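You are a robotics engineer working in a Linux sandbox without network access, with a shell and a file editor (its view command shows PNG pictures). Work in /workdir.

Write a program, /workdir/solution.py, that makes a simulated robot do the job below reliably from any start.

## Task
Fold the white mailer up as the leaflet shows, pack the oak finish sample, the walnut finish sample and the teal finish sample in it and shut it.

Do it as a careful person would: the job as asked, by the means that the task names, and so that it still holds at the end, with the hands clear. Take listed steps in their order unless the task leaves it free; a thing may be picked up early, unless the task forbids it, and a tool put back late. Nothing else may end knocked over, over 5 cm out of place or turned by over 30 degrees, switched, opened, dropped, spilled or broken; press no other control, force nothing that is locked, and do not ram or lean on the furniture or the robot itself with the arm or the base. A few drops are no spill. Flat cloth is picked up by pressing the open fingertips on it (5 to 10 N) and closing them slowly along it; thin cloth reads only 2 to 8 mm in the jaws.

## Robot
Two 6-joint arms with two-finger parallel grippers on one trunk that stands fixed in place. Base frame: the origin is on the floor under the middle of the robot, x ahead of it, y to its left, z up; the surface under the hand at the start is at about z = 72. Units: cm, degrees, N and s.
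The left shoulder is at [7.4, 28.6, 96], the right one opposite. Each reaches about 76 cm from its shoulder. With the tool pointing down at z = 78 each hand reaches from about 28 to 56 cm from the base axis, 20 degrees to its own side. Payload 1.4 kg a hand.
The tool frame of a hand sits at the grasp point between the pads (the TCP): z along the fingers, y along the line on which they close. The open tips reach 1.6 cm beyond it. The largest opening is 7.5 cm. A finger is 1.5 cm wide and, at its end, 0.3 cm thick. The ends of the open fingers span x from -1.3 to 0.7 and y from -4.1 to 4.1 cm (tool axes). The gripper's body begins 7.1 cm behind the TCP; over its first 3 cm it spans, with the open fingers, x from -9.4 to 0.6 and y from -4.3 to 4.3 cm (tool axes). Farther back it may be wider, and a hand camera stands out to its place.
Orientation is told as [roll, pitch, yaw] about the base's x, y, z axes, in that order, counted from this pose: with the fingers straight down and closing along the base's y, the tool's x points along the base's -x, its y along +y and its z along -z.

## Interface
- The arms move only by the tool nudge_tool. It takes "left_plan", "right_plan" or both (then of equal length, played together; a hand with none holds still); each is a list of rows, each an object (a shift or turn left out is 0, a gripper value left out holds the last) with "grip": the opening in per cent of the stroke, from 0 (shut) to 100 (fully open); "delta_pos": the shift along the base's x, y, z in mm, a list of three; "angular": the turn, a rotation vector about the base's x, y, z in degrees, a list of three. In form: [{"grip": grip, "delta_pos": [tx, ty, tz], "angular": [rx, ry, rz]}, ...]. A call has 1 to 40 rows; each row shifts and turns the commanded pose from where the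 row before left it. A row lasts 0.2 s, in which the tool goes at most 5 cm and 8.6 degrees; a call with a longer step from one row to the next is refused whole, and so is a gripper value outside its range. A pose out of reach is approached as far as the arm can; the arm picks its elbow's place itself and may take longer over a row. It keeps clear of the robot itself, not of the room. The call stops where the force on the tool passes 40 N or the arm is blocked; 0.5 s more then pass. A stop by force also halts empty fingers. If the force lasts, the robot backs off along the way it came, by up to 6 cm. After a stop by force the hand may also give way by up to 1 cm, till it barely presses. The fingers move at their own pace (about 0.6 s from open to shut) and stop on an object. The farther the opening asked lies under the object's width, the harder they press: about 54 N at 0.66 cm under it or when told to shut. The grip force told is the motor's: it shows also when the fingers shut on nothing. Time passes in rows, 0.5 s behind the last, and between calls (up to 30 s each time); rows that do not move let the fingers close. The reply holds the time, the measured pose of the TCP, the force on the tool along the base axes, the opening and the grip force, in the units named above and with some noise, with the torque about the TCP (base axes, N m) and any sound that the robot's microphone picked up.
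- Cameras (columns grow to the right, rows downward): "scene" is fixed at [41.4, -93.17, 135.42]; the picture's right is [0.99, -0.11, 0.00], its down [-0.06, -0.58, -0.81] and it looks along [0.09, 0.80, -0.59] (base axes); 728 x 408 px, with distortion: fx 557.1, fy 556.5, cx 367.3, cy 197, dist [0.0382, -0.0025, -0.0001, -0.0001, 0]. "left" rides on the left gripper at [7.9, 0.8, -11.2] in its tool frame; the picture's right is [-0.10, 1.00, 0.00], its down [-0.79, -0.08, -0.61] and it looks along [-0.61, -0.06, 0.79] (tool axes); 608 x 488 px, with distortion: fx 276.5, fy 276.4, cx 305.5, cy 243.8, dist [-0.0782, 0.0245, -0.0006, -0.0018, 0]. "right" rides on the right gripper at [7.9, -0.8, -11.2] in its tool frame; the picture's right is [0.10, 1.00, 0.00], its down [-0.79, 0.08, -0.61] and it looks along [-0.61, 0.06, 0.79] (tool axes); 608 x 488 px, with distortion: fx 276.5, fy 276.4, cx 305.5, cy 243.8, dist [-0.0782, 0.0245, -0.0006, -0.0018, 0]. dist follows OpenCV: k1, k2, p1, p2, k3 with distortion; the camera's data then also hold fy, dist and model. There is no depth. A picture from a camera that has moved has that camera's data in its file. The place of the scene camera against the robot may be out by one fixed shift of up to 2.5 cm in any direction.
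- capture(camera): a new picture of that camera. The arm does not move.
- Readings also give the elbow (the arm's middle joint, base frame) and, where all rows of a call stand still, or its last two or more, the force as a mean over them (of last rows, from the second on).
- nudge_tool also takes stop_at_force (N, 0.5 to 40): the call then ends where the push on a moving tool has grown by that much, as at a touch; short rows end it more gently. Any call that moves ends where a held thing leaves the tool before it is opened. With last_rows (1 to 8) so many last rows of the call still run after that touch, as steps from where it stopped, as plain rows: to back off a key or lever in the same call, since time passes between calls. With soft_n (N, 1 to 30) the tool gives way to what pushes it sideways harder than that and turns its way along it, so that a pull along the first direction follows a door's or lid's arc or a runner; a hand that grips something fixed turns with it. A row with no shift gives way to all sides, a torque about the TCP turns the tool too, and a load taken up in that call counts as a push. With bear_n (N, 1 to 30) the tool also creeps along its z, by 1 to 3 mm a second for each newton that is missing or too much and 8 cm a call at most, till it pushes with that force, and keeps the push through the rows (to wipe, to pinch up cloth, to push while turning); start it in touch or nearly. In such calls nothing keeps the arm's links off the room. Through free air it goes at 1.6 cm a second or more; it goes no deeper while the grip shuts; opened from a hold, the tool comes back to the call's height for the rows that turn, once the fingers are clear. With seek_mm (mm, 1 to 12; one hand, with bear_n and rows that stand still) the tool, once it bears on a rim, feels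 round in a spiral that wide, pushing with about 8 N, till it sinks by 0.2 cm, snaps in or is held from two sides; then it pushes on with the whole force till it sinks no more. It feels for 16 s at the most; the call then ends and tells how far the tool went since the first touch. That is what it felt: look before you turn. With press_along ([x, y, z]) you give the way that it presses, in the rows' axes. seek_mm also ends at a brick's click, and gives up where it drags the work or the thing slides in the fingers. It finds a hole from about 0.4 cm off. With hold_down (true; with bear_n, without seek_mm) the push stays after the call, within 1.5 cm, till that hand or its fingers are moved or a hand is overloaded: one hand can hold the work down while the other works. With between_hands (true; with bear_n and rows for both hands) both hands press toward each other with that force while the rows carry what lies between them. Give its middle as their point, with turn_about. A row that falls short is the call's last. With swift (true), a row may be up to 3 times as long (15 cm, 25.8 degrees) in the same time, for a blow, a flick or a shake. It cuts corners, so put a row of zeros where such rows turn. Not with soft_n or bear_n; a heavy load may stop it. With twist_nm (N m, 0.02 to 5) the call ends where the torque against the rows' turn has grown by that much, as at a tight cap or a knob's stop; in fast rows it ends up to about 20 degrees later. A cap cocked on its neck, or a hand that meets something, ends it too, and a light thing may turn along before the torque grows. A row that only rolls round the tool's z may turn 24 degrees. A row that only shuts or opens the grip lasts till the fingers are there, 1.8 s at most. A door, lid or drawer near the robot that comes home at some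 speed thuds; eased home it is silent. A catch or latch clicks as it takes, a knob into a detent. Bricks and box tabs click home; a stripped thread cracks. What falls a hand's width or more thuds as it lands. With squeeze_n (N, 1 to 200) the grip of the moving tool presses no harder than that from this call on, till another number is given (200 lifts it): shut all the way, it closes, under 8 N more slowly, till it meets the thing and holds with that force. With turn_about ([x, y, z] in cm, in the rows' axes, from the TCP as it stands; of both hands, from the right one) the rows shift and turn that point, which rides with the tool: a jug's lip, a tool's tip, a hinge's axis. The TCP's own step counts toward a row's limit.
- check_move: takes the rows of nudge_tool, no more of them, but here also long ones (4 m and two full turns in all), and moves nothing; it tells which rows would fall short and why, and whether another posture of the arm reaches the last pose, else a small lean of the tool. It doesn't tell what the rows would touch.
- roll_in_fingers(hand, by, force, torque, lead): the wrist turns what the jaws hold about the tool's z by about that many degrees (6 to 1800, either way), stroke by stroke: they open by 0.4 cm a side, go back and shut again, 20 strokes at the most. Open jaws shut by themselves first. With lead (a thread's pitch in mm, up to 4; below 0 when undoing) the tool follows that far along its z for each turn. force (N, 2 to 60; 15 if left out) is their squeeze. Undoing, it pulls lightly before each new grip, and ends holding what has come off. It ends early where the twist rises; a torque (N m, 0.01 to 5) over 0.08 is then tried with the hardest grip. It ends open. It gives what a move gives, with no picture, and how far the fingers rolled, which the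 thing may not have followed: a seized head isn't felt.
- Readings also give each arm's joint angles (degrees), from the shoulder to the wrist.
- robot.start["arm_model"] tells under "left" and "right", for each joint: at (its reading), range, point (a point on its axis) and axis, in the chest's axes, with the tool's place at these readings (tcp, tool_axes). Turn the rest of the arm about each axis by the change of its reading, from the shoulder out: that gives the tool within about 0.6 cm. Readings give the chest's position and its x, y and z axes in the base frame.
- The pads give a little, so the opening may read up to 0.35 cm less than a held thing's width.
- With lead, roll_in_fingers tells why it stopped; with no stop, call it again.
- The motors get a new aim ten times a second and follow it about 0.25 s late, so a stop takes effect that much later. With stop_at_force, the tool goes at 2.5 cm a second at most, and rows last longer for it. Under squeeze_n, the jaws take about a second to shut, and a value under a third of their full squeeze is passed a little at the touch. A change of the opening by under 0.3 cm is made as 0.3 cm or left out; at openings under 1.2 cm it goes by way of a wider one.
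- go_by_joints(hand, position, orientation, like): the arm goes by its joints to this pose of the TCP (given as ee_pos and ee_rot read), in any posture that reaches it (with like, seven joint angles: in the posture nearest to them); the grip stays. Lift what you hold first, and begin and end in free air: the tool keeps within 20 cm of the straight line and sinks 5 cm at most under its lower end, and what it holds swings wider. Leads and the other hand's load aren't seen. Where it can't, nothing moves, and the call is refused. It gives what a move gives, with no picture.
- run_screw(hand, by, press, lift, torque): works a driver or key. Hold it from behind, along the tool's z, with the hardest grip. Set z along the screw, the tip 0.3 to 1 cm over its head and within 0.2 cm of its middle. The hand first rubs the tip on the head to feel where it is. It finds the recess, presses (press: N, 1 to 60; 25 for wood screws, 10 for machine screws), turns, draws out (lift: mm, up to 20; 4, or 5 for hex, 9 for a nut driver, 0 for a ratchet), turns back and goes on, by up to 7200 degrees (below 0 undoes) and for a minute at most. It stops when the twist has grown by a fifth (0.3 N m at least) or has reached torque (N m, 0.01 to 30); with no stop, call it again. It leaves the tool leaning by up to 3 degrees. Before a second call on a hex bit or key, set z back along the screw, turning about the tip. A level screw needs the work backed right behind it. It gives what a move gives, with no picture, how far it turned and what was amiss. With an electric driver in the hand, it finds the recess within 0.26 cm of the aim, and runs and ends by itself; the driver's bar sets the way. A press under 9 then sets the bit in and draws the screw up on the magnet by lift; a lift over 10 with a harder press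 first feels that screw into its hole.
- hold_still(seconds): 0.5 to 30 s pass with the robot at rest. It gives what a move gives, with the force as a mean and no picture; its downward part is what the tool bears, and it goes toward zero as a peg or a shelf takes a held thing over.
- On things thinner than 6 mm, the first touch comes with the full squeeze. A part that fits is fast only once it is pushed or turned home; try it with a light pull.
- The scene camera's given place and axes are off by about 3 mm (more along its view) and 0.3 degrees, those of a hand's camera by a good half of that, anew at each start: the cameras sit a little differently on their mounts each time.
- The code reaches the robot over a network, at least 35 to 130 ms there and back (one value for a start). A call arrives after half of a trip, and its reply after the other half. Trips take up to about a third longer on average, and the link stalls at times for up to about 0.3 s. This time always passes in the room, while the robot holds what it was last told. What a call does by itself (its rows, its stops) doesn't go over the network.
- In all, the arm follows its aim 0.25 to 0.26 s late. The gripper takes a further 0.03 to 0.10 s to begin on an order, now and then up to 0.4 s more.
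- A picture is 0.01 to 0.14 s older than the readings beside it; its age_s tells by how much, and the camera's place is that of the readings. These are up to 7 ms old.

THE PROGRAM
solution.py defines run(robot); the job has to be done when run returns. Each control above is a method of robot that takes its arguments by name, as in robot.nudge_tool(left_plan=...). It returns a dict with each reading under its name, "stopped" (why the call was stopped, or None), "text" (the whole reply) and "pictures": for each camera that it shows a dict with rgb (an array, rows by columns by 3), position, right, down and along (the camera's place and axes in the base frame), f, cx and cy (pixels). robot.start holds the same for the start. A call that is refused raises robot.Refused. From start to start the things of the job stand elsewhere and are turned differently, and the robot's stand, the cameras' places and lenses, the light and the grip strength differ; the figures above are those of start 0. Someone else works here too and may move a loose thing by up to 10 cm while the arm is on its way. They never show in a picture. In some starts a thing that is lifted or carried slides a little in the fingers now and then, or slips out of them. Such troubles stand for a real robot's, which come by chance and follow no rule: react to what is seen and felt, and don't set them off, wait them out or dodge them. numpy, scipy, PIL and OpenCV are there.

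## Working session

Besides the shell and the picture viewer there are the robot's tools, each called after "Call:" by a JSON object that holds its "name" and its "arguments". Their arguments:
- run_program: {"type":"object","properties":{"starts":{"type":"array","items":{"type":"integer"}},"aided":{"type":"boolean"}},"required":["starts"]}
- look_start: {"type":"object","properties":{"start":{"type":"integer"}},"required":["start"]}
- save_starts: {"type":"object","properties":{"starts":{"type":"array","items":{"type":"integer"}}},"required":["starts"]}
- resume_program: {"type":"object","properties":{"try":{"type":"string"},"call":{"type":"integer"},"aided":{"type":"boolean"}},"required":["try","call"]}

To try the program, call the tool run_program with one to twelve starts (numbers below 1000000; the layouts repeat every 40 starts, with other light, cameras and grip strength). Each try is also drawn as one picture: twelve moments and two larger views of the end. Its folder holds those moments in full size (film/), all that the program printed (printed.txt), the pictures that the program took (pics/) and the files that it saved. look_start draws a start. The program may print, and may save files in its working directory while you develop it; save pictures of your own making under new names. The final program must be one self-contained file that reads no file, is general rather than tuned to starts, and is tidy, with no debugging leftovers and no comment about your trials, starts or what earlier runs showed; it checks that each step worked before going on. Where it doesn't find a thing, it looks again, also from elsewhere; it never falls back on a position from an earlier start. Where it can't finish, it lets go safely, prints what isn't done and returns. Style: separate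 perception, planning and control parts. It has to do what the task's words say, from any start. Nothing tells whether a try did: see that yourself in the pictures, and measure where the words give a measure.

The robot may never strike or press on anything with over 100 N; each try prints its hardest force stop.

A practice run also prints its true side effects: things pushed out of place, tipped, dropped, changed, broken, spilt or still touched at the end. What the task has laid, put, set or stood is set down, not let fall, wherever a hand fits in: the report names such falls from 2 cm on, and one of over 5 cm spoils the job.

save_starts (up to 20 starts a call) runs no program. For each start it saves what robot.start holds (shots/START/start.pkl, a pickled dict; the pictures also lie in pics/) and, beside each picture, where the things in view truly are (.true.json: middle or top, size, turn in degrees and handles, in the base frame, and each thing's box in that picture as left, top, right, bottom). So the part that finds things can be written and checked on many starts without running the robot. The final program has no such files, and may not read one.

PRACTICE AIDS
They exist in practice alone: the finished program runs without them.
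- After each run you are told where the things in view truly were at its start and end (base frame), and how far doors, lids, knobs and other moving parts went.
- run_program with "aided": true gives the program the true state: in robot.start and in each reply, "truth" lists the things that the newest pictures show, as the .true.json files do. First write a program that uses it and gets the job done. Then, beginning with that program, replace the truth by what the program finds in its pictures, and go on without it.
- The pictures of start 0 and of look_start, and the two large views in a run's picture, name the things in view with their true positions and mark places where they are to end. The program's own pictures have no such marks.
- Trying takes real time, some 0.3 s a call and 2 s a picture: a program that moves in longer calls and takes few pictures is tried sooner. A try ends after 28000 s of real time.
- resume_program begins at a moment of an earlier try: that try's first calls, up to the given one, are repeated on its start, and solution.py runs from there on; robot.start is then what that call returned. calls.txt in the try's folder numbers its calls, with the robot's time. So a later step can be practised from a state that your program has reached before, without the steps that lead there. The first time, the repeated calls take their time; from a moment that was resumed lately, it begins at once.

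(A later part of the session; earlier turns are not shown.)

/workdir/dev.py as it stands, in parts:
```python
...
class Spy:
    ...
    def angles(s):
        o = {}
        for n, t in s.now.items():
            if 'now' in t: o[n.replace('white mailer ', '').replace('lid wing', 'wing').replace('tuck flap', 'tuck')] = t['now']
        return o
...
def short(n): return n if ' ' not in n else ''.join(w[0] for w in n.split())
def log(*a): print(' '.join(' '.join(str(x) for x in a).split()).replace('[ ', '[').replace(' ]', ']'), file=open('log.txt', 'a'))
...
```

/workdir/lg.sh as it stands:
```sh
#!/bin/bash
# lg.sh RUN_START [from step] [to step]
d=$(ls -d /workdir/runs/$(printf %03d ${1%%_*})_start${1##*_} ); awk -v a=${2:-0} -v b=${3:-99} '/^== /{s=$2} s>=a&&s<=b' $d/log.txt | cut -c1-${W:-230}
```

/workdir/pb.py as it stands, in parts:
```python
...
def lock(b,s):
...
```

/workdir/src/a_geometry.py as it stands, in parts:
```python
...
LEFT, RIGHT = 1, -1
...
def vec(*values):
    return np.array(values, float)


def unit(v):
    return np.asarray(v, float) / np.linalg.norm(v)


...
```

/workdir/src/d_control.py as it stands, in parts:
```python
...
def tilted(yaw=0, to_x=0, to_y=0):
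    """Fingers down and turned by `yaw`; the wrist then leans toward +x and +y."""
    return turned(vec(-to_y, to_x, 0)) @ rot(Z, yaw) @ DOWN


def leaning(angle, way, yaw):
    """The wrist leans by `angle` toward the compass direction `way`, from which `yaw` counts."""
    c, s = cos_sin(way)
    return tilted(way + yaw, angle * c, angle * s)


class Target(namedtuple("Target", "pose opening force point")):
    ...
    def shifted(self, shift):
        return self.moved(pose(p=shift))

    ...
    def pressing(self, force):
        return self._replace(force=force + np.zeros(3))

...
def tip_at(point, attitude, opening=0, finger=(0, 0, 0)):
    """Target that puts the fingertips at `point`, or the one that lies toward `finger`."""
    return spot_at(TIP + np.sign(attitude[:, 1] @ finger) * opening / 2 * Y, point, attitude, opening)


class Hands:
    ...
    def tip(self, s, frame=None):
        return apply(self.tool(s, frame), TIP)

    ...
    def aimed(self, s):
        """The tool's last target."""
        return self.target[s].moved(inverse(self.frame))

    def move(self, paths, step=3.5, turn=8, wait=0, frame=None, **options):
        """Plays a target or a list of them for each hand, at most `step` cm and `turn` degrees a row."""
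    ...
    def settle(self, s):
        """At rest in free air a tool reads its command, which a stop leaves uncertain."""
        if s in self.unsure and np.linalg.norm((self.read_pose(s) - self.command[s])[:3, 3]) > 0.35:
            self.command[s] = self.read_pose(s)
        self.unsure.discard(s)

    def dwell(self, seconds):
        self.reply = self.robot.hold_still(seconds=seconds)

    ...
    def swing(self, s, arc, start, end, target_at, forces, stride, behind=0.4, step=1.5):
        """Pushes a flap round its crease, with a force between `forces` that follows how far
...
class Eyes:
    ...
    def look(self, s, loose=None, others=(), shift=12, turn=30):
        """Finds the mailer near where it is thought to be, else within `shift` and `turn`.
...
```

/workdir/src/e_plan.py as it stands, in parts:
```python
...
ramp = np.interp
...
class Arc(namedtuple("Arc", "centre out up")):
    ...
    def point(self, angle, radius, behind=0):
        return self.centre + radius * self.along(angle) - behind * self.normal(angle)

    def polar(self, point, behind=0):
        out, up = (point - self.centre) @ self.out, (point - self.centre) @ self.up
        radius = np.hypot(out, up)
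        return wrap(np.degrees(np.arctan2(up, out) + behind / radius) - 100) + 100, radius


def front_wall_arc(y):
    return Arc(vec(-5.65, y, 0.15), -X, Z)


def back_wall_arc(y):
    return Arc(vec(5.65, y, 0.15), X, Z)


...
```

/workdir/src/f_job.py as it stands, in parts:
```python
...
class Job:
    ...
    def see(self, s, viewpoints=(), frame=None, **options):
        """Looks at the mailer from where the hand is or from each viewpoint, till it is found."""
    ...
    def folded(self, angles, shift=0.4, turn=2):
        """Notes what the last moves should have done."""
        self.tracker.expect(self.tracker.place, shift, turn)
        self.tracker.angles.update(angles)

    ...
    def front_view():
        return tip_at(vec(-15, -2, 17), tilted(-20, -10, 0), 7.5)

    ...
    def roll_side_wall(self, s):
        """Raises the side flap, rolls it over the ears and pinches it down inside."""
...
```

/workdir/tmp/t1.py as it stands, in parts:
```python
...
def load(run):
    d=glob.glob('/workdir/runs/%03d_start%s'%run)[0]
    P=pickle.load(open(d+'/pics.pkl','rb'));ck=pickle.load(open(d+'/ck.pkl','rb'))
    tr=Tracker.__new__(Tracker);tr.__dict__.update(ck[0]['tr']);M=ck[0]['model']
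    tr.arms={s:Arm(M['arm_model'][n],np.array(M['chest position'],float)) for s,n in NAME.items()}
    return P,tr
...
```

```bash
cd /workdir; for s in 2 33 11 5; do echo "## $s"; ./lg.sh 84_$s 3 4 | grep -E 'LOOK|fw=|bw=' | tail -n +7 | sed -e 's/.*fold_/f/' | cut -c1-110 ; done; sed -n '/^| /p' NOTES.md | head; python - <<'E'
import json,glob
f=glob.glob('/workdir/shots/21/pics/*left*.true.json')[0];d=json.load(open(f))
d=d if isinstance(d,list) else d.get('things',d)
for t in d[:40]:
    if 'front wall' in t['name']: print(t)
E
```

```text
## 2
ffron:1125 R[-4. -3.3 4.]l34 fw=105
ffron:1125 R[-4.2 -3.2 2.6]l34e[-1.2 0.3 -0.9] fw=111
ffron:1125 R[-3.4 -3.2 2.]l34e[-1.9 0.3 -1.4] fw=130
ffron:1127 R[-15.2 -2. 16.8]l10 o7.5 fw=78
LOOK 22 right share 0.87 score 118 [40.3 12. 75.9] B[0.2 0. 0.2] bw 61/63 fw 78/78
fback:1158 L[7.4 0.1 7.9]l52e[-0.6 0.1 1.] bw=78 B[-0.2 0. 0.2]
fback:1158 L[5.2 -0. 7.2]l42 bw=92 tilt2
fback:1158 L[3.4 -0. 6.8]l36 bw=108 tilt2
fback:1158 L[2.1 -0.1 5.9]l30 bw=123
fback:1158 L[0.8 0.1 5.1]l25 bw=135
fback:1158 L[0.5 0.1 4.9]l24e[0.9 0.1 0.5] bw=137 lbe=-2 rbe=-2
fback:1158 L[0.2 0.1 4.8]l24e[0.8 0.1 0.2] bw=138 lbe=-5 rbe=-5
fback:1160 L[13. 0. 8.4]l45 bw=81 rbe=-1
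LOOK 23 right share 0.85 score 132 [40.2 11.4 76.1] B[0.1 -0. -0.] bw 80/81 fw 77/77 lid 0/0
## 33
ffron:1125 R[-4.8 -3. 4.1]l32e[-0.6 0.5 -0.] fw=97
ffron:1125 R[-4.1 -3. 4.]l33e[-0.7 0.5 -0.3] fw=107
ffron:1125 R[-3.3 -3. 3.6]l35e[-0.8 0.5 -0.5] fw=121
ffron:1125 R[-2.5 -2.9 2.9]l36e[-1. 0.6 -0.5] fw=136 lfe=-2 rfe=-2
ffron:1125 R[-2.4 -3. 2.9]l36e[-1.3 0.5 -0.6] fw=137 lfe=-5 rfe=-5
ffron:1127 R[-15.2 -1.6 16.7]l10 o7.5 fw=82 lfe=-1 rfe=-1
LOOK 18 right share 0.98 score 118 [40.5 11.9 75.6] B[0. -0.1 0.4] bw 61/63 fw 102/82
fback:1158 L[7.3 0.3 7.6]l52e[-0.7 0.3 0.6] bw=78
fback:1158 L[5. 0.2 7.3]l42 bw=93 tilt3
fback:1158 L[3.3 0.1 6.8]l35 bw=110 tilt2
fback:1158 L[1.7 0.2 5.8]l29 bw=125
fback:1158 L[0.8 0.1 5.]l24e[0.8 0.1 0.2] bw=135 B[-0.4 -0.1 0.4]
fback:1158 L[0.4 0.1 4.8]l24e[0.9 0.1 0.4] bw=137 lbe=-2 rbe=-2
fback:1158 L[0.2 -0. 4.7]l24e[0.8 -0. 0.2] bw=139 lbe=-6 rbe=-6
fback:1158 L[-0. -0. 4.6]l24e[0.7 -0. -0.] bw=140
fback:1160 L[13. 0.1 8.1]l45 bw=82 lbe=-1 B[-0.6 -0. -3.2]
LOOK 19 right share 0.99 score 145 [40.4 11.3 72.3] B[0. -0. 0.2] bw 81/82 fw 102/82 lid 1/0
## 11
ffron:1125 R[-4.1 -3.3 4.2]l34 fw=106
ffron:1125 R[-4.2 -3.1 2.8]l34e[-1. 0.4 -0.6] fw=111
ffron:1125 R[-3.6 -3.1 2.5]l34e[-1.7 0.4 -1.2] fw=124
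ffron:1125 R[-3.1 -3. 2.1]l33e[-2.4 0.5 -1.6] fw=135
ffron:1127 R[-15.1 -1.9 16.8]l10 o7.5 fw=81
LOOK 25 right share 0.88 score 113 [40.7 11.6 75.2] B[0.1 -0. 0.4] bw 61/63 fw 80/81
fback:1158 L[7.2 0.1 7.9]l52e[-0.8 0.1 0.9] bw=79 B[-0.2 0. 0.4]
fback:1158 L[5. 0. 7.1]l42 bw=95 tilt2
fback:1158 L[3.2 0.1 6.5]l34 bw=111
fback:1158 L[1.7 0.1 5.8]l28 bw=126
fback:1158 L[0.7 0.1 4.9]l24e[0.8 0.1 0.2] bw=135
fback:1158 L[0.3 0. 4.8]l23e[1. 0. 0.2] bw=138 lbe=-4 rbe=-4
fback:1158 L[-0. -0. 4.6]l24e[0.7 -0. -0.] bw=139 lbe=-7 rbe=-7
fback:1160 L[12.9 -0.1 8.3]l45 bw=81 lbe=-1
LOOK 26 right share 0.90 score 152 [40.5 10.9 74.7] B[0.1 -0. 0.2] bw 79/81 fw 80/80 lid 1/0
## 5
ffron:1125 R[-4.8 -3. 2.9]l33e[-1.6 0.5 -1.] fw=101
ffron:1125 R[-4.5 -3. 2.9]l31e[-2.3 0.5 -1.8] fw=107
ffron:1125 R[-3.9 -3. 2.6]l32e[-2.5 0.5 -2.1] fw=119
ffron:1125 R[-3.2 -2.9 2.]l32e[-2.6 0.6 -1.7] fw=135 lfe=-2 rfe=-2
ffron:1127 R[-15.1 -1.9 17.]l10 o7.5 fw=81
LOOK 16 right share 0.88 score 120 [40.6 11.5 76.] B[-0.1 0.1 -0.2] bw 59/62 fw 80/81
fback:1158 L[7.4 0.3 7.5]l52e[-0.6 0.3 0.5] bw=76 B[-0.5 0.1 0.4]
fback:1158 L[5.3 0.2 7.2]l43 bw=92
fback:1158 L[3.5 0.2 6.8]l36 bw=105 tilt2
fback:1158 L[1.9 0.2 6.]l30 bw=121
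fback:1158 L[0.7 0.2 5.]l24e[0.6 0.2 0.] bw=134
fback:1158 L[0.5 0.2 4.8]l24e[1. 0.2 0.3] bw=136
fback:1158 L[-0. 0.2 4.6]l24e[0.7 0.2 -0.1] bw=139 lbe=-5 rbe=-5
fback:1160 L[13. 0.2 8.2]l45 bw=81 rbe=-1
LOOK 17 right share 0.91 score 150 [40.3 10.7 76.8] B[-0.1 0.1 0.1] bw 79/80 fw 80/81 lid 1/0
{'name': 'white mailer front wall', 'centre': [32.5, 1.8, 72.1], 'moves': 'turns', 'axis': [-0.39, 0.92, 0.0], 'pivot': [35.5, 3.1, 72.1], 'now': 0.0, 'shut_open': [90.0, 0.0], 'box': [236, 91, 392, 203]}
```

```bash
cd /workdir
cat > x1.py <<'E'
def x_1(job, spy):
    H = job.hands; arc = front_wall_arc(-3.5)
    def A(): log('   ', {short(k): round(v, 1) for k, v in spy.angles().items() if abs(v) > .5})
    def push(a):
        attitude = leaning(ramp(a, (30, 60, 110, 140), (42, 30, 32, 38)), 170, 90)
        return tip_at(arc.point(a, ramp(a, (30, 140), (5.2, 4.7)), 0.4), attitude)
    job.eyes.look(RIGHT, {"back wall": 7, "front wall": 5})
    H.swing(RIGHT, arc, 20, 125, push, (5.5, 8.5), 16)
    def push2(a, behind=0.3): return tip_at(arc.point(a, 5.6, behind), leaning(ramp(a, (80, 145), (45, 30)), 170, 90))
    H.move({RIGHT: [push(100), push(75), push2(60, 1.2), push2(70)]}, step=2)
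    H.swing(RIGHT, arc, 70, 140, push2, (2, 6), 20); A()
    for F in (6, 10, 14, 18, 22):
        a = arc.polar(H.tip(RIGHT), .3)[0]
        H.move({RIGHT: push2(a + 1).pressing(F * unit(vec(.35, 0, -1)))}, step=.7, wait=2); A()
    H.dwell(15); A()
    H.move({RIGHT: [push2(a) for a in range(140, 69, -10)] + [tip_at(vec(-11, -3.5, 6), leaning(35, 170, 90)), job.front_view()]}, step=2.5, wait=1); A()
    job.folded({"front wall": 85}); job.see(RIGHT, loose={"back wall": 7, "front wall": 7})
    arc = back_wall_arc(0)
    def push(a): return tip_at(arc.point(a, ramp(a, (60, 100), (6.8, 5.7)), 0.4), leaning(ramp(a, (60, 140), (55, 25)), 5, -90))
    stop = tip_at(vec(-6.2, 0, 0.7), leaning(56, 170, 90))
    H.move({RIGHT: [stop.shifted((-5, 0, 4)), stop.shifted((-2.3, 0, 0.3))]})
    H.move({RIGHT: stop}, step=1.5)
    hold = H.aimed(LEFT).pressing(0)
    H.move({LEFT: [hold, hold.shifted((1, 0, 3)), hold.shifted((3, 0, 12))]}, step=2.5)
    H.move({LEFT: [tip_at(vec(8, 0, 24), tilted(-80, 15, 22)), tip_at(vec(21, 0, 24), tilted(-80, 25, 25)),
                       tip_at(vec(20, 0, 14), tilted(-82, 42, 15)), tip_at(vec(14, 0, 7.5), leaning(55, 5, -90))]}, step=4.5)
    H.swing(LEFT, arc, 58, 140, push, (3, 6), 16); A()
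    for F in (6, 10, 14, 18, 22):
        a = arc.polar(H.tip(LEFT), .3)[0]
        H.move({LEFT: push(a + 1).pressing(F * unit(vec(-.35, 0, -1)))}, step=.7, wait=2); A()
    H.dwell(15); A()
    H.move({LEFT: [push(a) for a in range(140, 65, -10)] + [tip_at(vec(13, 0, 8), leaning(45, 5, -90))]}, step=2.5); A()
    H.move({RIGHT: [stop.shifted((-3, 0, 1.3)), job.front_view()]}, step=2.5, wait=1); A()
    H.dwell(10); A()
EXPERIMENT = x_1
E
python build.py resume=84_5:3 x=x1
```

```text
resume 084_start5 call 51
```

Call:
{"name": "resume_program", "arguments": {"try": "084_start5", "call": 51, "aided": true}}

```text
start 5: the program ran to its end; ended at 186 s after 42 calls; force stops 0; side effects: none; picture: runs/085_start5/film.png
truly, at the start (base frame, cm): white mailer middle [37.1, 11.4, 72.1], turned -61.0 degrees; oak finish sample middle [30.3, -22.5, 74.2], turned -78.0 degrees; white mailer inside top [37.4, 11.6, 72.3], turned -61.0 degrees; walnut finish sample middle [39.1, -20.7, 74.2], turned -78.0 degrees; teal finish sample middle [48.0, -18.9, 74.2], turned -78.0 degrees; white mailer front wall middle [29.3, 7.0, 72.1], turned to 0.0 degrees (shut 90.0, open 0.0); white mailer left front ear middle [23.6, 17.6, 72.1], turned to -0.0 degrees (shut 90.0, open 0.0); white mailer right front ear middle [35.3, -3.4, 72.1], turned to -0.0 degrees (shut 90.0, open 0.0); sample board middle [39.1, -20.7, 72.7], turned -78.0 degrees; white mailer left outer wall middle [30.7, 22.8, 72.1], turned to -0.0 degrees (shut 90.0, open 0.0); white mailer back wall middle [44.8, 15.8, 72.1], turned to -0.0 degrees (shut 90.0, open 0.0); white mailer right outer wall middle [43.5, 0.0, 72.1], turned to -0.0 degrees (shut 90.0, open 0.0); white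 mailer left wall top middle [28.9, 25.9, 72.1], turned to 0.0 degrees (shut 90.0, open 0.0); white mailer left back ear middle [38.8, 26.1, 72.1], turned to 0.0 degrees (shut 90.0, open 0.0); white mailer right wall top middle [45.3, -3.2, 72.1], turned to 0.0 degrees (shut 90.0, open 0.0); white mailer right back ear middle [50.6, 5.2, 72.1], turned to 0.0 degrees (shut 90.0, open 0.0)
truly, at the end (base frame, cm): white mailer middle [41.2, 11.4, 72.1], turned -13.0 degrees; oak finish sample middle [30.3, -22.5, 74.2], turned -78.0 degrees; white mailer inside top [41.3, 11.8, 72.3], turned -13.0 degrees; walnut finish sample middle [39.1, -20.7, 74.2], turned -78.0 degrees; teal finish sample middle [48.0, -18.9, 74.2], turned -78.0 degrees; white mailer lid middle [42.5, 17.1, 84.1], turned to -0.5 degrees (shut 90.0, open 0.0); white mailer back wall middle [42.4, 16.9, 75.4], turned to 89.2 degrees (shut 90.0, open 0.0); white mailer tuck flap middle [42.5, 17.3, 92.5], turned to 0.0 degrees (shut 90.0, open 0.0); white mailer right lid wing middle [53.3, 14.6, 84.2], turned to 0.1 degrees (shut 90.0, open 0.0); white mailer left lid wing middle [31.6, 19.6, 84.2], turned to 0.1 degrees (shut 90.0, open 0.0); white mailer right back ear middle [54.2, 15.0, 75.3], turned to -17.6 degrees (shut 90.0, open 0.0); white mailer left back ear middle [31.0, 20.3, 75.3], turned to -17.6 degrees (shut 90.0, open 0.0); white mailer front wall middle [39.9, 5.9, 75.4], turned to 91.5 degrees (shut 90.0, open 0.0); white mailer right front ear middle [51.0, 2.1, 75.3], turned to -29.6 degrees (shut 90.0, open 0.0); white mailer right outer wall middle [53.9, 8.4, 72.2], turned to 0.0 degrees (shut 90.0, open 0.0); white mailer left outer wall middle [28.4, 14.3, 72.2],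 turned to 0.0 degrees (shut 90.0, open 0.0)
truly, parts that move: white mailer front wall turns from 90 (shut) to 0 (open) degrees: 0 at the start, 0 to 153.5 on the way, 91.5 at the end; white mailer left front ear turns from 90 (shut) to 0 (open) degrees: -0 at the start, -53.8 to 0.1 on the way, -29.6 at the end; white mailer right front ear turns from 90 (shut) to 0 (open) degrees: -0 at the start, -53.8 to 0.1 on the way, -29.6 at the end; white mailer left outer wall turns from 90 (shut) to 0 (open) degrees: -0 at the start, -0.2 to 0.5 on the way, 0 at the end; white mailer back wall turns from 90 (shut) to 0 (open) degrees: -0 at the start, -0 to 150.2 on the way, 89.2 at the end; white mailer right outer wall turns from 90 (shut) to 0 (open) degrees: -0 at the start, -0.2 to 0.3 on the way, 0 at the end; white mailer left wall top turns from 90 (shut) to 0 (open) degrees: 0 at the start, 0 to 0 on the way, -0 at the end; white mailer left back ear turns from 90 (shut) to 0 (open) degrees: 0 at the start, -36.6 to 0.1 on the way, -17.6 at the end
```

```bash
cd /workdir; ./lg.sh 85_5 | sed -e "s/'//g" | cut -c1-150
```

```text
LOOK 0 right share 0.94 score 30 [40.2 11.2 76.6] B[0.3 -0.2 -0.8] bw 62/62 fw 10/11
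87#53 x_1:1768 R[-10.7 -2.9 2.7]l39e[-0.6 0.6 -0.1] fw=32
88#54 x_1:1768 R[-8.7 -3. 4.7]l38e[0.6 0.5 1.3] fw=57
89#55 x_1:1768 R[-6.6 -3.1 5.6]l33e[0.5 0.4 1.2] fw=78
90#56 x_1:1768 R[-4.9 -3.2 5.3]l33e[0.4 0.3 1.1] fw=94
91#57 x_1:1768 R[-4.4 -3.4 3.8]l33 fw=102
92#58 x_1:1768 R[-4.3 -3.4 3.8]l33e[-0.8 0.1 -0.1] fw=105
92#59 x_1:1768 R[-4.1 -3.3 3.7]l33e[-0.9 0.2 -0.7] fw=108
93#60 x_1:1768 R[-4. -3.3 3.8]l32e[-1.2 0.2 -1.1]
94#61 x_1:1768 R[-3.4 -3.2 4.1]l33e[-0.9 0.3 -1.1] fw=114
96#62 x_1:1770 R[-8.1 -3.3 4.9]l44 fw=61
97#63 x_1:1771 R[-5.9 -3.3 6.]l43 fw=84
98#64 x_1:1771 R[-4.1 -3.5 5.8]l38 fw=102
99#65 x_1:1771 R[-2.3 -3.6 5.2]l35e[0.2 -0.1 0.7] fw=120
100#66 x_1:1771 R[-1.5 -3.6 4.6]l33e[0.5 -0.1 0.9] fw=129
101#67 x_1:1771 R[-1.4 -3.6 4.5]l33e[0.8 -0.1 1.] fw=131
{fw: 130.8, bw: 61.7}
102#68 x_1:1774 R[-1.8 -3.6 3.8]l31 fw=133
{fw: 132.8, bw: 61.7}
104#69 x_1:1774 R[-1.6 -3.5 3.4]l31 fw=136 lfe=-4 rfe=-4
{fw: 136.5, bw: 61.7, rfe: -3.5, lfe: -3.5}
106#70 x_1:1774 R[-1.3 -3.6 3.2]l30 fw=141 lfe=-12 rfe=-12
{fw: 141.0, bw: 61.7, rfe: -12.5, lfe: -12.5}
107#71 x_1:1774 R[-1. -3.6 2.9]l30 fw=146 lfe=-25 rfe=-25
{fw: 145.7, bw: 61.7, rfe: -24.7, lfe: -24.7}
109#72 x_1:1774 R[-0.7 -3.5 2.3]l30e[0.1 -0. -0.6] fw=153 lfe=-51 rfe=-51
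{fw: 153.3, bw: 61.7, rfe: -50.8, lfe: -50.8}
{fw: 153.5, bw: 61.7, rfe: -53.8, lfe: -53.8}
131#74 x_1:1776 R[-15.2 -2. 16.9]l10 o7.5 fw=92 lfe=-30 rfe=-30
{fw: 91.8, bw: 61.7, lfe: -29.6, rfe: -29.6}
LOOK 1 right share 0.84 score 101 [40.6 11.6 76.6] B[0. 0.2 -0.2] bw 59/62 fw 91/92 lfe 0/-30 rfe 0/-30
134#76 x_1:1781 R[-8.4 0.1 1.3]l56
135#77 x_1:1782 R[-6.1 0.1 0.9]l56
138#78 x_1:1784 L[3.1 0.5 12.3]l23
141#79 x_1:1785 L[14.1 0.2 7.5]l54
143#80 x_1:1787 L[7. 0.2 7.]l52e[-0.8 0.2 0.8] bw=79 B[-0.3 0.2 -0.2]
144#81 x_1:1787 L[4.6 0.1 6.5]l43e[-0.7 0.1 1.1] bw=100
145#82 x_1:1787 L[3.2 0.1 5.5]l35e[-0.5 0.1 1.] bw=116
146#83 x_1:1787 L[2.5 0.1 4.2]l28 bw=129
146#84 x_1:1787 L[2.1 0.2 3.9]l26 bw=134
{fw: 91.7, bw: 133.6, lfe: -29.6, rfe: -29.6}
148#85 x_1:1790 L[2. 0.2 3.8]l25e[0.3 0.2 -0.5]
{fw: 91.7, bw: 134.6, lfe: -29.6, rfe: -29.6}
149#86 x_1:1790 L[1.8 0.1 3.7]l24 bw=137 lbe=-3 rbe=-3
{fw: 91.7, bw: 137.4, lfe: -29.6, rfe: -29.6, lbe: -3.2, rbe: -3.2}
151#87 x_1:1790 L[1.6 0.1 3.5]l24e[0.2 0.1 -0.5] bw=140 lbe=-7 rbe=-7
{fw: 91.7, bw: 139.9, lfe: -29.6, rfe: -29.6, lbe: -7.1, rbe: -7.1}
152#88 x_1:1790 L[1.4 0.1 3.2]l24e[0.2 0.1 -0.5] bw=143 lbe=-13 rbe=-13
{fw: 91.7, bw: 142.8, lfe: -29.6, rfe: -29.6, lbe: -12.7, rbe: -12.7}
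153#89 x_1:1790 L[1.2 0.1 2.9]l24e[0.2 0.1 -0.6] bw=146 lbe=-20 rbe=-20
{fw: 91.7, bw: 145.8, lfe: -29.6, lbe: -19.9, rfe: -29.6, rbe: -19.9}
{fw: 91.6, bw: 150.2, lid: -2.9, lbe: -36.6, lfe: -29.6, rbe: -36.6, rfe: -29.6}
172#91 x_1:1792 L[13. -0.1 8.2]l45 bw=89 rbe=-18
{fw: 91.5, bw: 89.2, lfe: -29.6, rfe: -29.6, rbe: -17.6}
176#92 x_1:1793 R[-15.1 -1.9 17.1]l10 o7.5 lbe=-18
{bw: 89.2, rbe: -17.6, lbe: -17.6, fw: 91.5, rfe: -29.6}
{bw: 89.2, rbe: -17.6, lbe: -17.6, fw: 91.5, rfe: -29.6}
END t 186 cpu 1 bw=89 fw=92 lfe=-30 rfe=-30 lbe=-18 rbe=-18
```

```bash
cd /workdir
./lg.sh 84_2 12 21 | grep -vE 'let_go|swing_wing|hold_side' | cut -c1-150 | head -100
```

```text
== 12 move_to_middle call 245
446#246 carry:1210 R[5.3 -13.6 2.3]l48e[0.4 1.2 0.1] o0.9 B[2.5 -3.8 -1.4]
448#247 move_to_m:1373 R[3.5 -8.2 2.3]l48e[0.4 1.4 0.1] o0.9 B[0.3 1.1 0.5]
450#248 move_to_m:1375 L[-7. 12.1 19.1]l11 o7.5
LOOK 31 left share 0.78 score 57 [42.1 7.8 0.2] B[0.2 0.3 0.3] lid -4/-0 lw -3/0
== 13 fold_wing(1,) call 249
453#250 swing_win:1399 L[8. 12.7 12.1]l65
458#251 swing_win:1400 L[4.2 5.1 12.8]l66 lw=159 lid=-5 B[-0.1 0.3 1.4] tilt2
469#253 swing_win:1402 L[-1.2 15.8 14.3]l65 lw=93 tilt2
471#254 fold_wing:1386 L[-7.1 12.1 19.2]l11 o7.5 lid=-2 tilt2
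LOOK 32 left share 0.78 score 70 [42. 7.7 1.] B[0.1 0.3 0.6] tilt2 lid -6/-2 lw 97/93
== 14 ready_to_pack call 255
479#259 ready_to_:1522 R[-2. -17.7 11.3]l27e[-0. 0.3 -0.7] o7.5
== 15 pack('oak',) call 259
480#260 pack:1454 L[-5.1 21.2 19.1]l11 o7.5
482#261 pick:1499 R[-17.3 -31.7 10.]l25e[0.4 0.4 -0.4] o7.5
SAMPLES 33 w[7.4 -5.2 55.4] o[-0.1 -0.1 55.6]
484#263 pick:1511 R[-15.8 -29.8 4.7]l35e[0.6 0.4 -0.2] o7.5
485#264 pick:1512 R[-16. -29.8 2.]l35 o7.5 stopped in row 4 (right hand): the force on the tool passed its limit at 40 N (the readings are from after 
!! TROUBLE stopped in row 4 (right hand): the force on the tool passed its limit at 40 N (the readings are from after the stop); the commanded pose is
== 15 RECOVER call 264
486#265 withdraw:950 L[-5. 21.2 19.1]l11 o7.5
488#266 withdraw:951 L[-7.1 12. 18.9]l10 o7.5
492#270 withdraw:950 R[-17.5 -31.4 16.6]l34 o5.1
495#271 withdraw:951 R[-6.9 -12. 19.]l11 o7.5 heard: thud
LOOK 34 left share 0.85 score 102 [42. 8. 2.4] B[0.3 0.1 -0.2] lid -3/-1 tuck -0/0 lw 92/93 rw -1/1
LOOK 35 right share 0.88 score 101 [42. 8.1 2.4] B[0.2 0.1 -0.2] lid -3/-1 tuck -0/0 lw 97/93 rw 1/1
503#274 in_mailer:1480 L[-5.1 20.9 19.1]l10 o7.5
LOOK 36 left share 0.83 score 89 [42. 8.2 3.1] B[0.2 -0.1 -0.9] lid -3/-1
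SAMPLES 37
== 15 pack('oak',) call 276
504#277 pack:1454 L[-4.9 20.9 19.1]l10 o7.5
506#278 pick:1499 R[-18.9 -31.9 10.4]l25 o7.5
SAMPLES 38 w[7.4 -5.1 55.6] o[-1.4 -1.7 55.]
507#280 pick:1511 R[-18.7 -31.8 5.1]l35 o7.5
509#281 pick:1512 R[-18.9 -31.7 2.]l35 o7.5
511#282 pick:1513 R[-18.9 -31.7 2.]l35 o5.2
512#283 pick:1514 R[-19.3 -31.7 4.7]l34 o5.2
514#284 pack:1464 R[-2.1 -17.1 9.4]l29 o5.2
LOOK 39 left share 0.84 score 94 [42. 8.3 3.2] B[0.2 -0.2 -0.9] lid -3/-1
516#286 pack:1470 R[-0.3 -1.1 9.2]l34 o5.2
517#287 pack:1470 R[0.4 -1. 2.1]l35 o5.2
519#288 pack:1471 R[0.2 -1.1 0.9]l34 o5.2
520#289 pack:1472 R[0.5 -0.9 1.2]l35 o6.8
522#290 pack:1473 R[-1.8 -16.9 9.5]l29 o7.5
523#291 in_mailer:1480 L[-5. 21. 19.1]l10 o7.5
LOOK 40 left share 0.77 score 74 [42. 8.3 3.1] B[0.2 -0.2 -0.8] lid -3/-1
SAMPLES 41 o[-0.1 -0.8 -179.]
== 16 pack('walnut',) call 293
524#294 pack:1454 L[-5.1 20.9 19.1]l10 o7.5
526#295 pick:1499 R[-12. -37.6 10.3]l25 o7.5
SAMPLES 42 t[7.5 -5.1 55.5] w[0. -0. 55.5]
528#297 pick:1511 R[-10.4 -35.7 5.]l35 o7.5
529#298 pick:1512 R[-10.3 -35.7 2.]l35 o7.5
531#299 pick:1513 R[-10.4 -35.6 1.9]l35 o5.2
533#300 pick:1514 R[-10.7 -35.6 4.7]l35 o5.2
535#301 pack:1464 R[-2.1 -17. 9.5]l29 o5.2
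LOOK 43 left share 0.78 score 78 [42. 8.3 3.] B[0.2 -0.2 -0.8] lid -3/-1
536#303 pack:1470 R[-0.3 -1. 9.3]l35 o5.2
537#304 pack:1470 R[0.5 -0.9 3.6]l35 o5.2
539#305 pack:1471 R[0.4 -0.9 2.5]l34 o5.2
540#306 pack:1472 R[0.6 -0.8 2.5]l35 o6.8
542#307 pack:1473 R[-2. -16.9 9.3]l29 o7.5
543#308 in_mailer:1480 L[-5. 20.9 19.1]l10 o7.5
LOOK 44 left share 0.79 score 76 [42. 8.3 3.] B[0.2 -0.2 -0.8] lid -3/-1
SAMPLES 45 w[0.2 -0.6 -179.7]
== 17 pack('teal',) call 310
544#311 pack:1454 L[-5. 20.9 19.1]l10 o7.5
547#312 pick:1499 R[-4.9 -43.1 10.3]l25 o7.5
SAMPLES 46 t[0. -0.1 55.1]
548#314 pick:1511 R[-3.2 -41.2 4.9]l35 o7.5
549#315 pick:1512 R[-3.3 -41.2 2.1]l35 o7.5
552#316 pick:1513 R[-3.3 -41. 2.]l35 o5.2
553#317 pick:1514 R[-3.7 -40.9 4.5]l35e[-0.4 0.2 -0.5] o5.2
555#318 pack:1464 R[-2.3 -16.9 9.2]l29 o5.2
LOOK 47 left share 0.79 score 74 [42. 8.3 3.] B[0.2 -0.2 -0.8] lid -3/-1
557#320 pack:1470 R[-0.3 -1. 9.4]l34 o5.2
558#321 pack:1470 R[0.4 -0.9 5.3]l34 o5.2
559#322 pack:1471 R[0.3 -1. 4.1]l34 o5.2
561#323 pack:1472 R[0.6 -0.8 4.1]l35 o6.8
563#324 pack:1473 R[-2. -16.8 9.3]l29 o7.5
564#325 in_mailer:1480 L[-5. 20.9 19.1]l10 o7.5
LOOK 48 left share 0.79 score 76 [42. 8.3 3.] B[0.2 -0.2 -0.8] lid -3/-1
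SAMPLES 49 t[0. -0.7 -178.3]
== 18 hold_for_shutting call 327
LOOK 50 right share 0.73 score 48 [42.1 8.1 2.5] B[0. 0.1 -0.3] lid -2/-1
== 19 fold_wing(-1,) call 332
577#333 swing_win:1399 R[8.1 -12.3 12.7]l65 o0.4
582#334 swing_win:1400 R[6.6 -7.3 13.9]l68e[2.6 -2.4 1.5] lid=5 rw=68 B[0.7 1.3 3.8]
593#336 swing_win:1402 R[-0.9 -15.5 14.2]l65 bw=91 rw=38 B[0.1 1.1 -0.3]
596#337 fold_wing:1386 R[-7.1 -12. 19.1]l10 o7.5 lid=2
LOOK 51 right share 0.77 score 59 [42. 9.1 2.5] B[0.1 0.1 -0.3] lid 3/2 rw 39/38
600#339 swing_win:1399 R[7.8 -12.4 12.5]l65 o0.4
606#340 swing_win:1400 R[4.4 -5. 12.7]l66 lid=-4 rw=154
616#342 swing_win:1402 R[-0.8 -15.5 14.1]l65 bw=89 rw=92
619#343 fold_wing:1386 R[-7.1 -11.8 19.]l11 o7.5 lid=-1
LOOK 52 right share 0.77 score 70 [42.1 9. 3.] B[0.1 0.1 -0.2] lid -2/-1 rw 91/92
== 20 fold_tuck call 344
624#345 swing_tuc:1434 R[5.8 -3.1 21.8]l56 o4.0
628#346 swing_tuc:1435 R[5.8 -3.2 21.5]l56 o0.2 lid=1
```

```bash
cd /workdir && wc -l src/*.py && cat build.py && cat lg.sh sm.sh tmp/ed.py
```

```text
   88 src/a_geometry.py
  172 src/b_models.py
  291 src/c_perception.py
  250 src/d_control.py
   99 src/e_plan.py
  693 src/f_job.py
   27 src/g_run.py
 1620 total
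"""build.py [final] [cheat] [last=N] [resume=RUN_START:STEP] [x=file]"""
import sys,glob,pickle,base64,zlib
A=dict((a.split('=')+[1])[:2] for a in sys.argv[1:])
s=''.join(open(f).read() for f in sorted(glob.glob('/workdir/src/[a-z]_*.py')))
if 'final' not in A:
    s+=open('/workdir/dev.py').read()
    if 'cheat' in A: s+='CHEAT = True\n'
    if 'last' in A: s+=f"LAST = {A['last']}\n"
    if 'rec' in A: s+=f"MAXREC = {A['rec']}\n"
    if 'x' in A: s+=open('/workdir/'+A['x']+'.py').read()
    if 'resume' in A:
        r,k=A['resume'].split(':');r=r.split('_');d=glob.glob(f'/workdir/runs/{int(r[0]):03d}_start'+(r[1] if len(r)>1 else '*'))[0]
        ck=[c for c in pickle.load(open(d+'/ck.pkl','rb')) if (c['calls']==int(k[1:]) if k[0]=='c' else c['step']==int(k))][0]
        if 'step' in A: ck['step']=int(A['step'])
        s+="RESUME = pickle.loads(zlib.decompress(base64.b64decode(%r)))\nMODEL = RESUME['model']\n"%base64.b64encode(zlib.compress(pickle.dumps(ck)))
        s+='''def _init(self, start):
    self.arms = {s: Arm(MODEL['arm_model'][name], np.array(MODEL['chest position'], float)) for s, name in NAME.items()}
    self.__dict__.update(RESUME['tr'] | dict(arms=self.arms))
Tracker.__init__ = _init
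_hinit = Hands.__init__
def _hands(self, robot, tracker):
    robot.start = dict(robot.start, **RESUME['reply']); _hinit(self, robot, tracker)
Hands.__init__ = _hands
'''
        print('resume',d.split('/')[-1],'call',ck['calls'])
open('/workdir/solution.py','w').write(s);compile(s,'s','exec')
#!/bin/bash
# lg.sh RUN_START [from step] [to step]
d=$(ls -d /workdir/runs/$(printf %03d ${1%%_*})_start${1##*_} ); awk -v a=${2:-0} -v b=${3:-99} '/^== /{s=$2} s>=a&&s<=b' $d/log.txt | cut -c1-${W:-230}
#!/bin/bash
# sm.sh RUN : steps, looks and troubles of each start
for d in /workdir/runs/$(printf %03d $1)_start${2:-*}; do echo "#### ${d##*/}"; grep -E '^(== .*RECOVER|!!|END|Traceback|LOOK.*FAILED)|stopped|short by' $d/log.txt | cut -c1-${W:-200}; done
def sub(f,a,b,n=1):
    f='/workdir/src/'+f if '/' not in f else f
    s=open(f).read(); assert s.count(a)>=1,(f,a[:60]); assert n!=1 or s.count(a)==1,('many',a[:60]); open(f,'w').write(s.replace(a,b))
def cut(f,a,b,new):
    f='/workdir/src/'+f if '/' not in f else f
    s=open(f).read(); assert s.count(a)==1,(s.count(a),a); i=s.index(a); j=s.index(b,i) if b else len(s); open(f,'w').write(s[:i]+new+s[j:])
C,D,P,J,G='c_perception.py','d_control.py','e_plan.py','f_job.py','g_run.py'
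```

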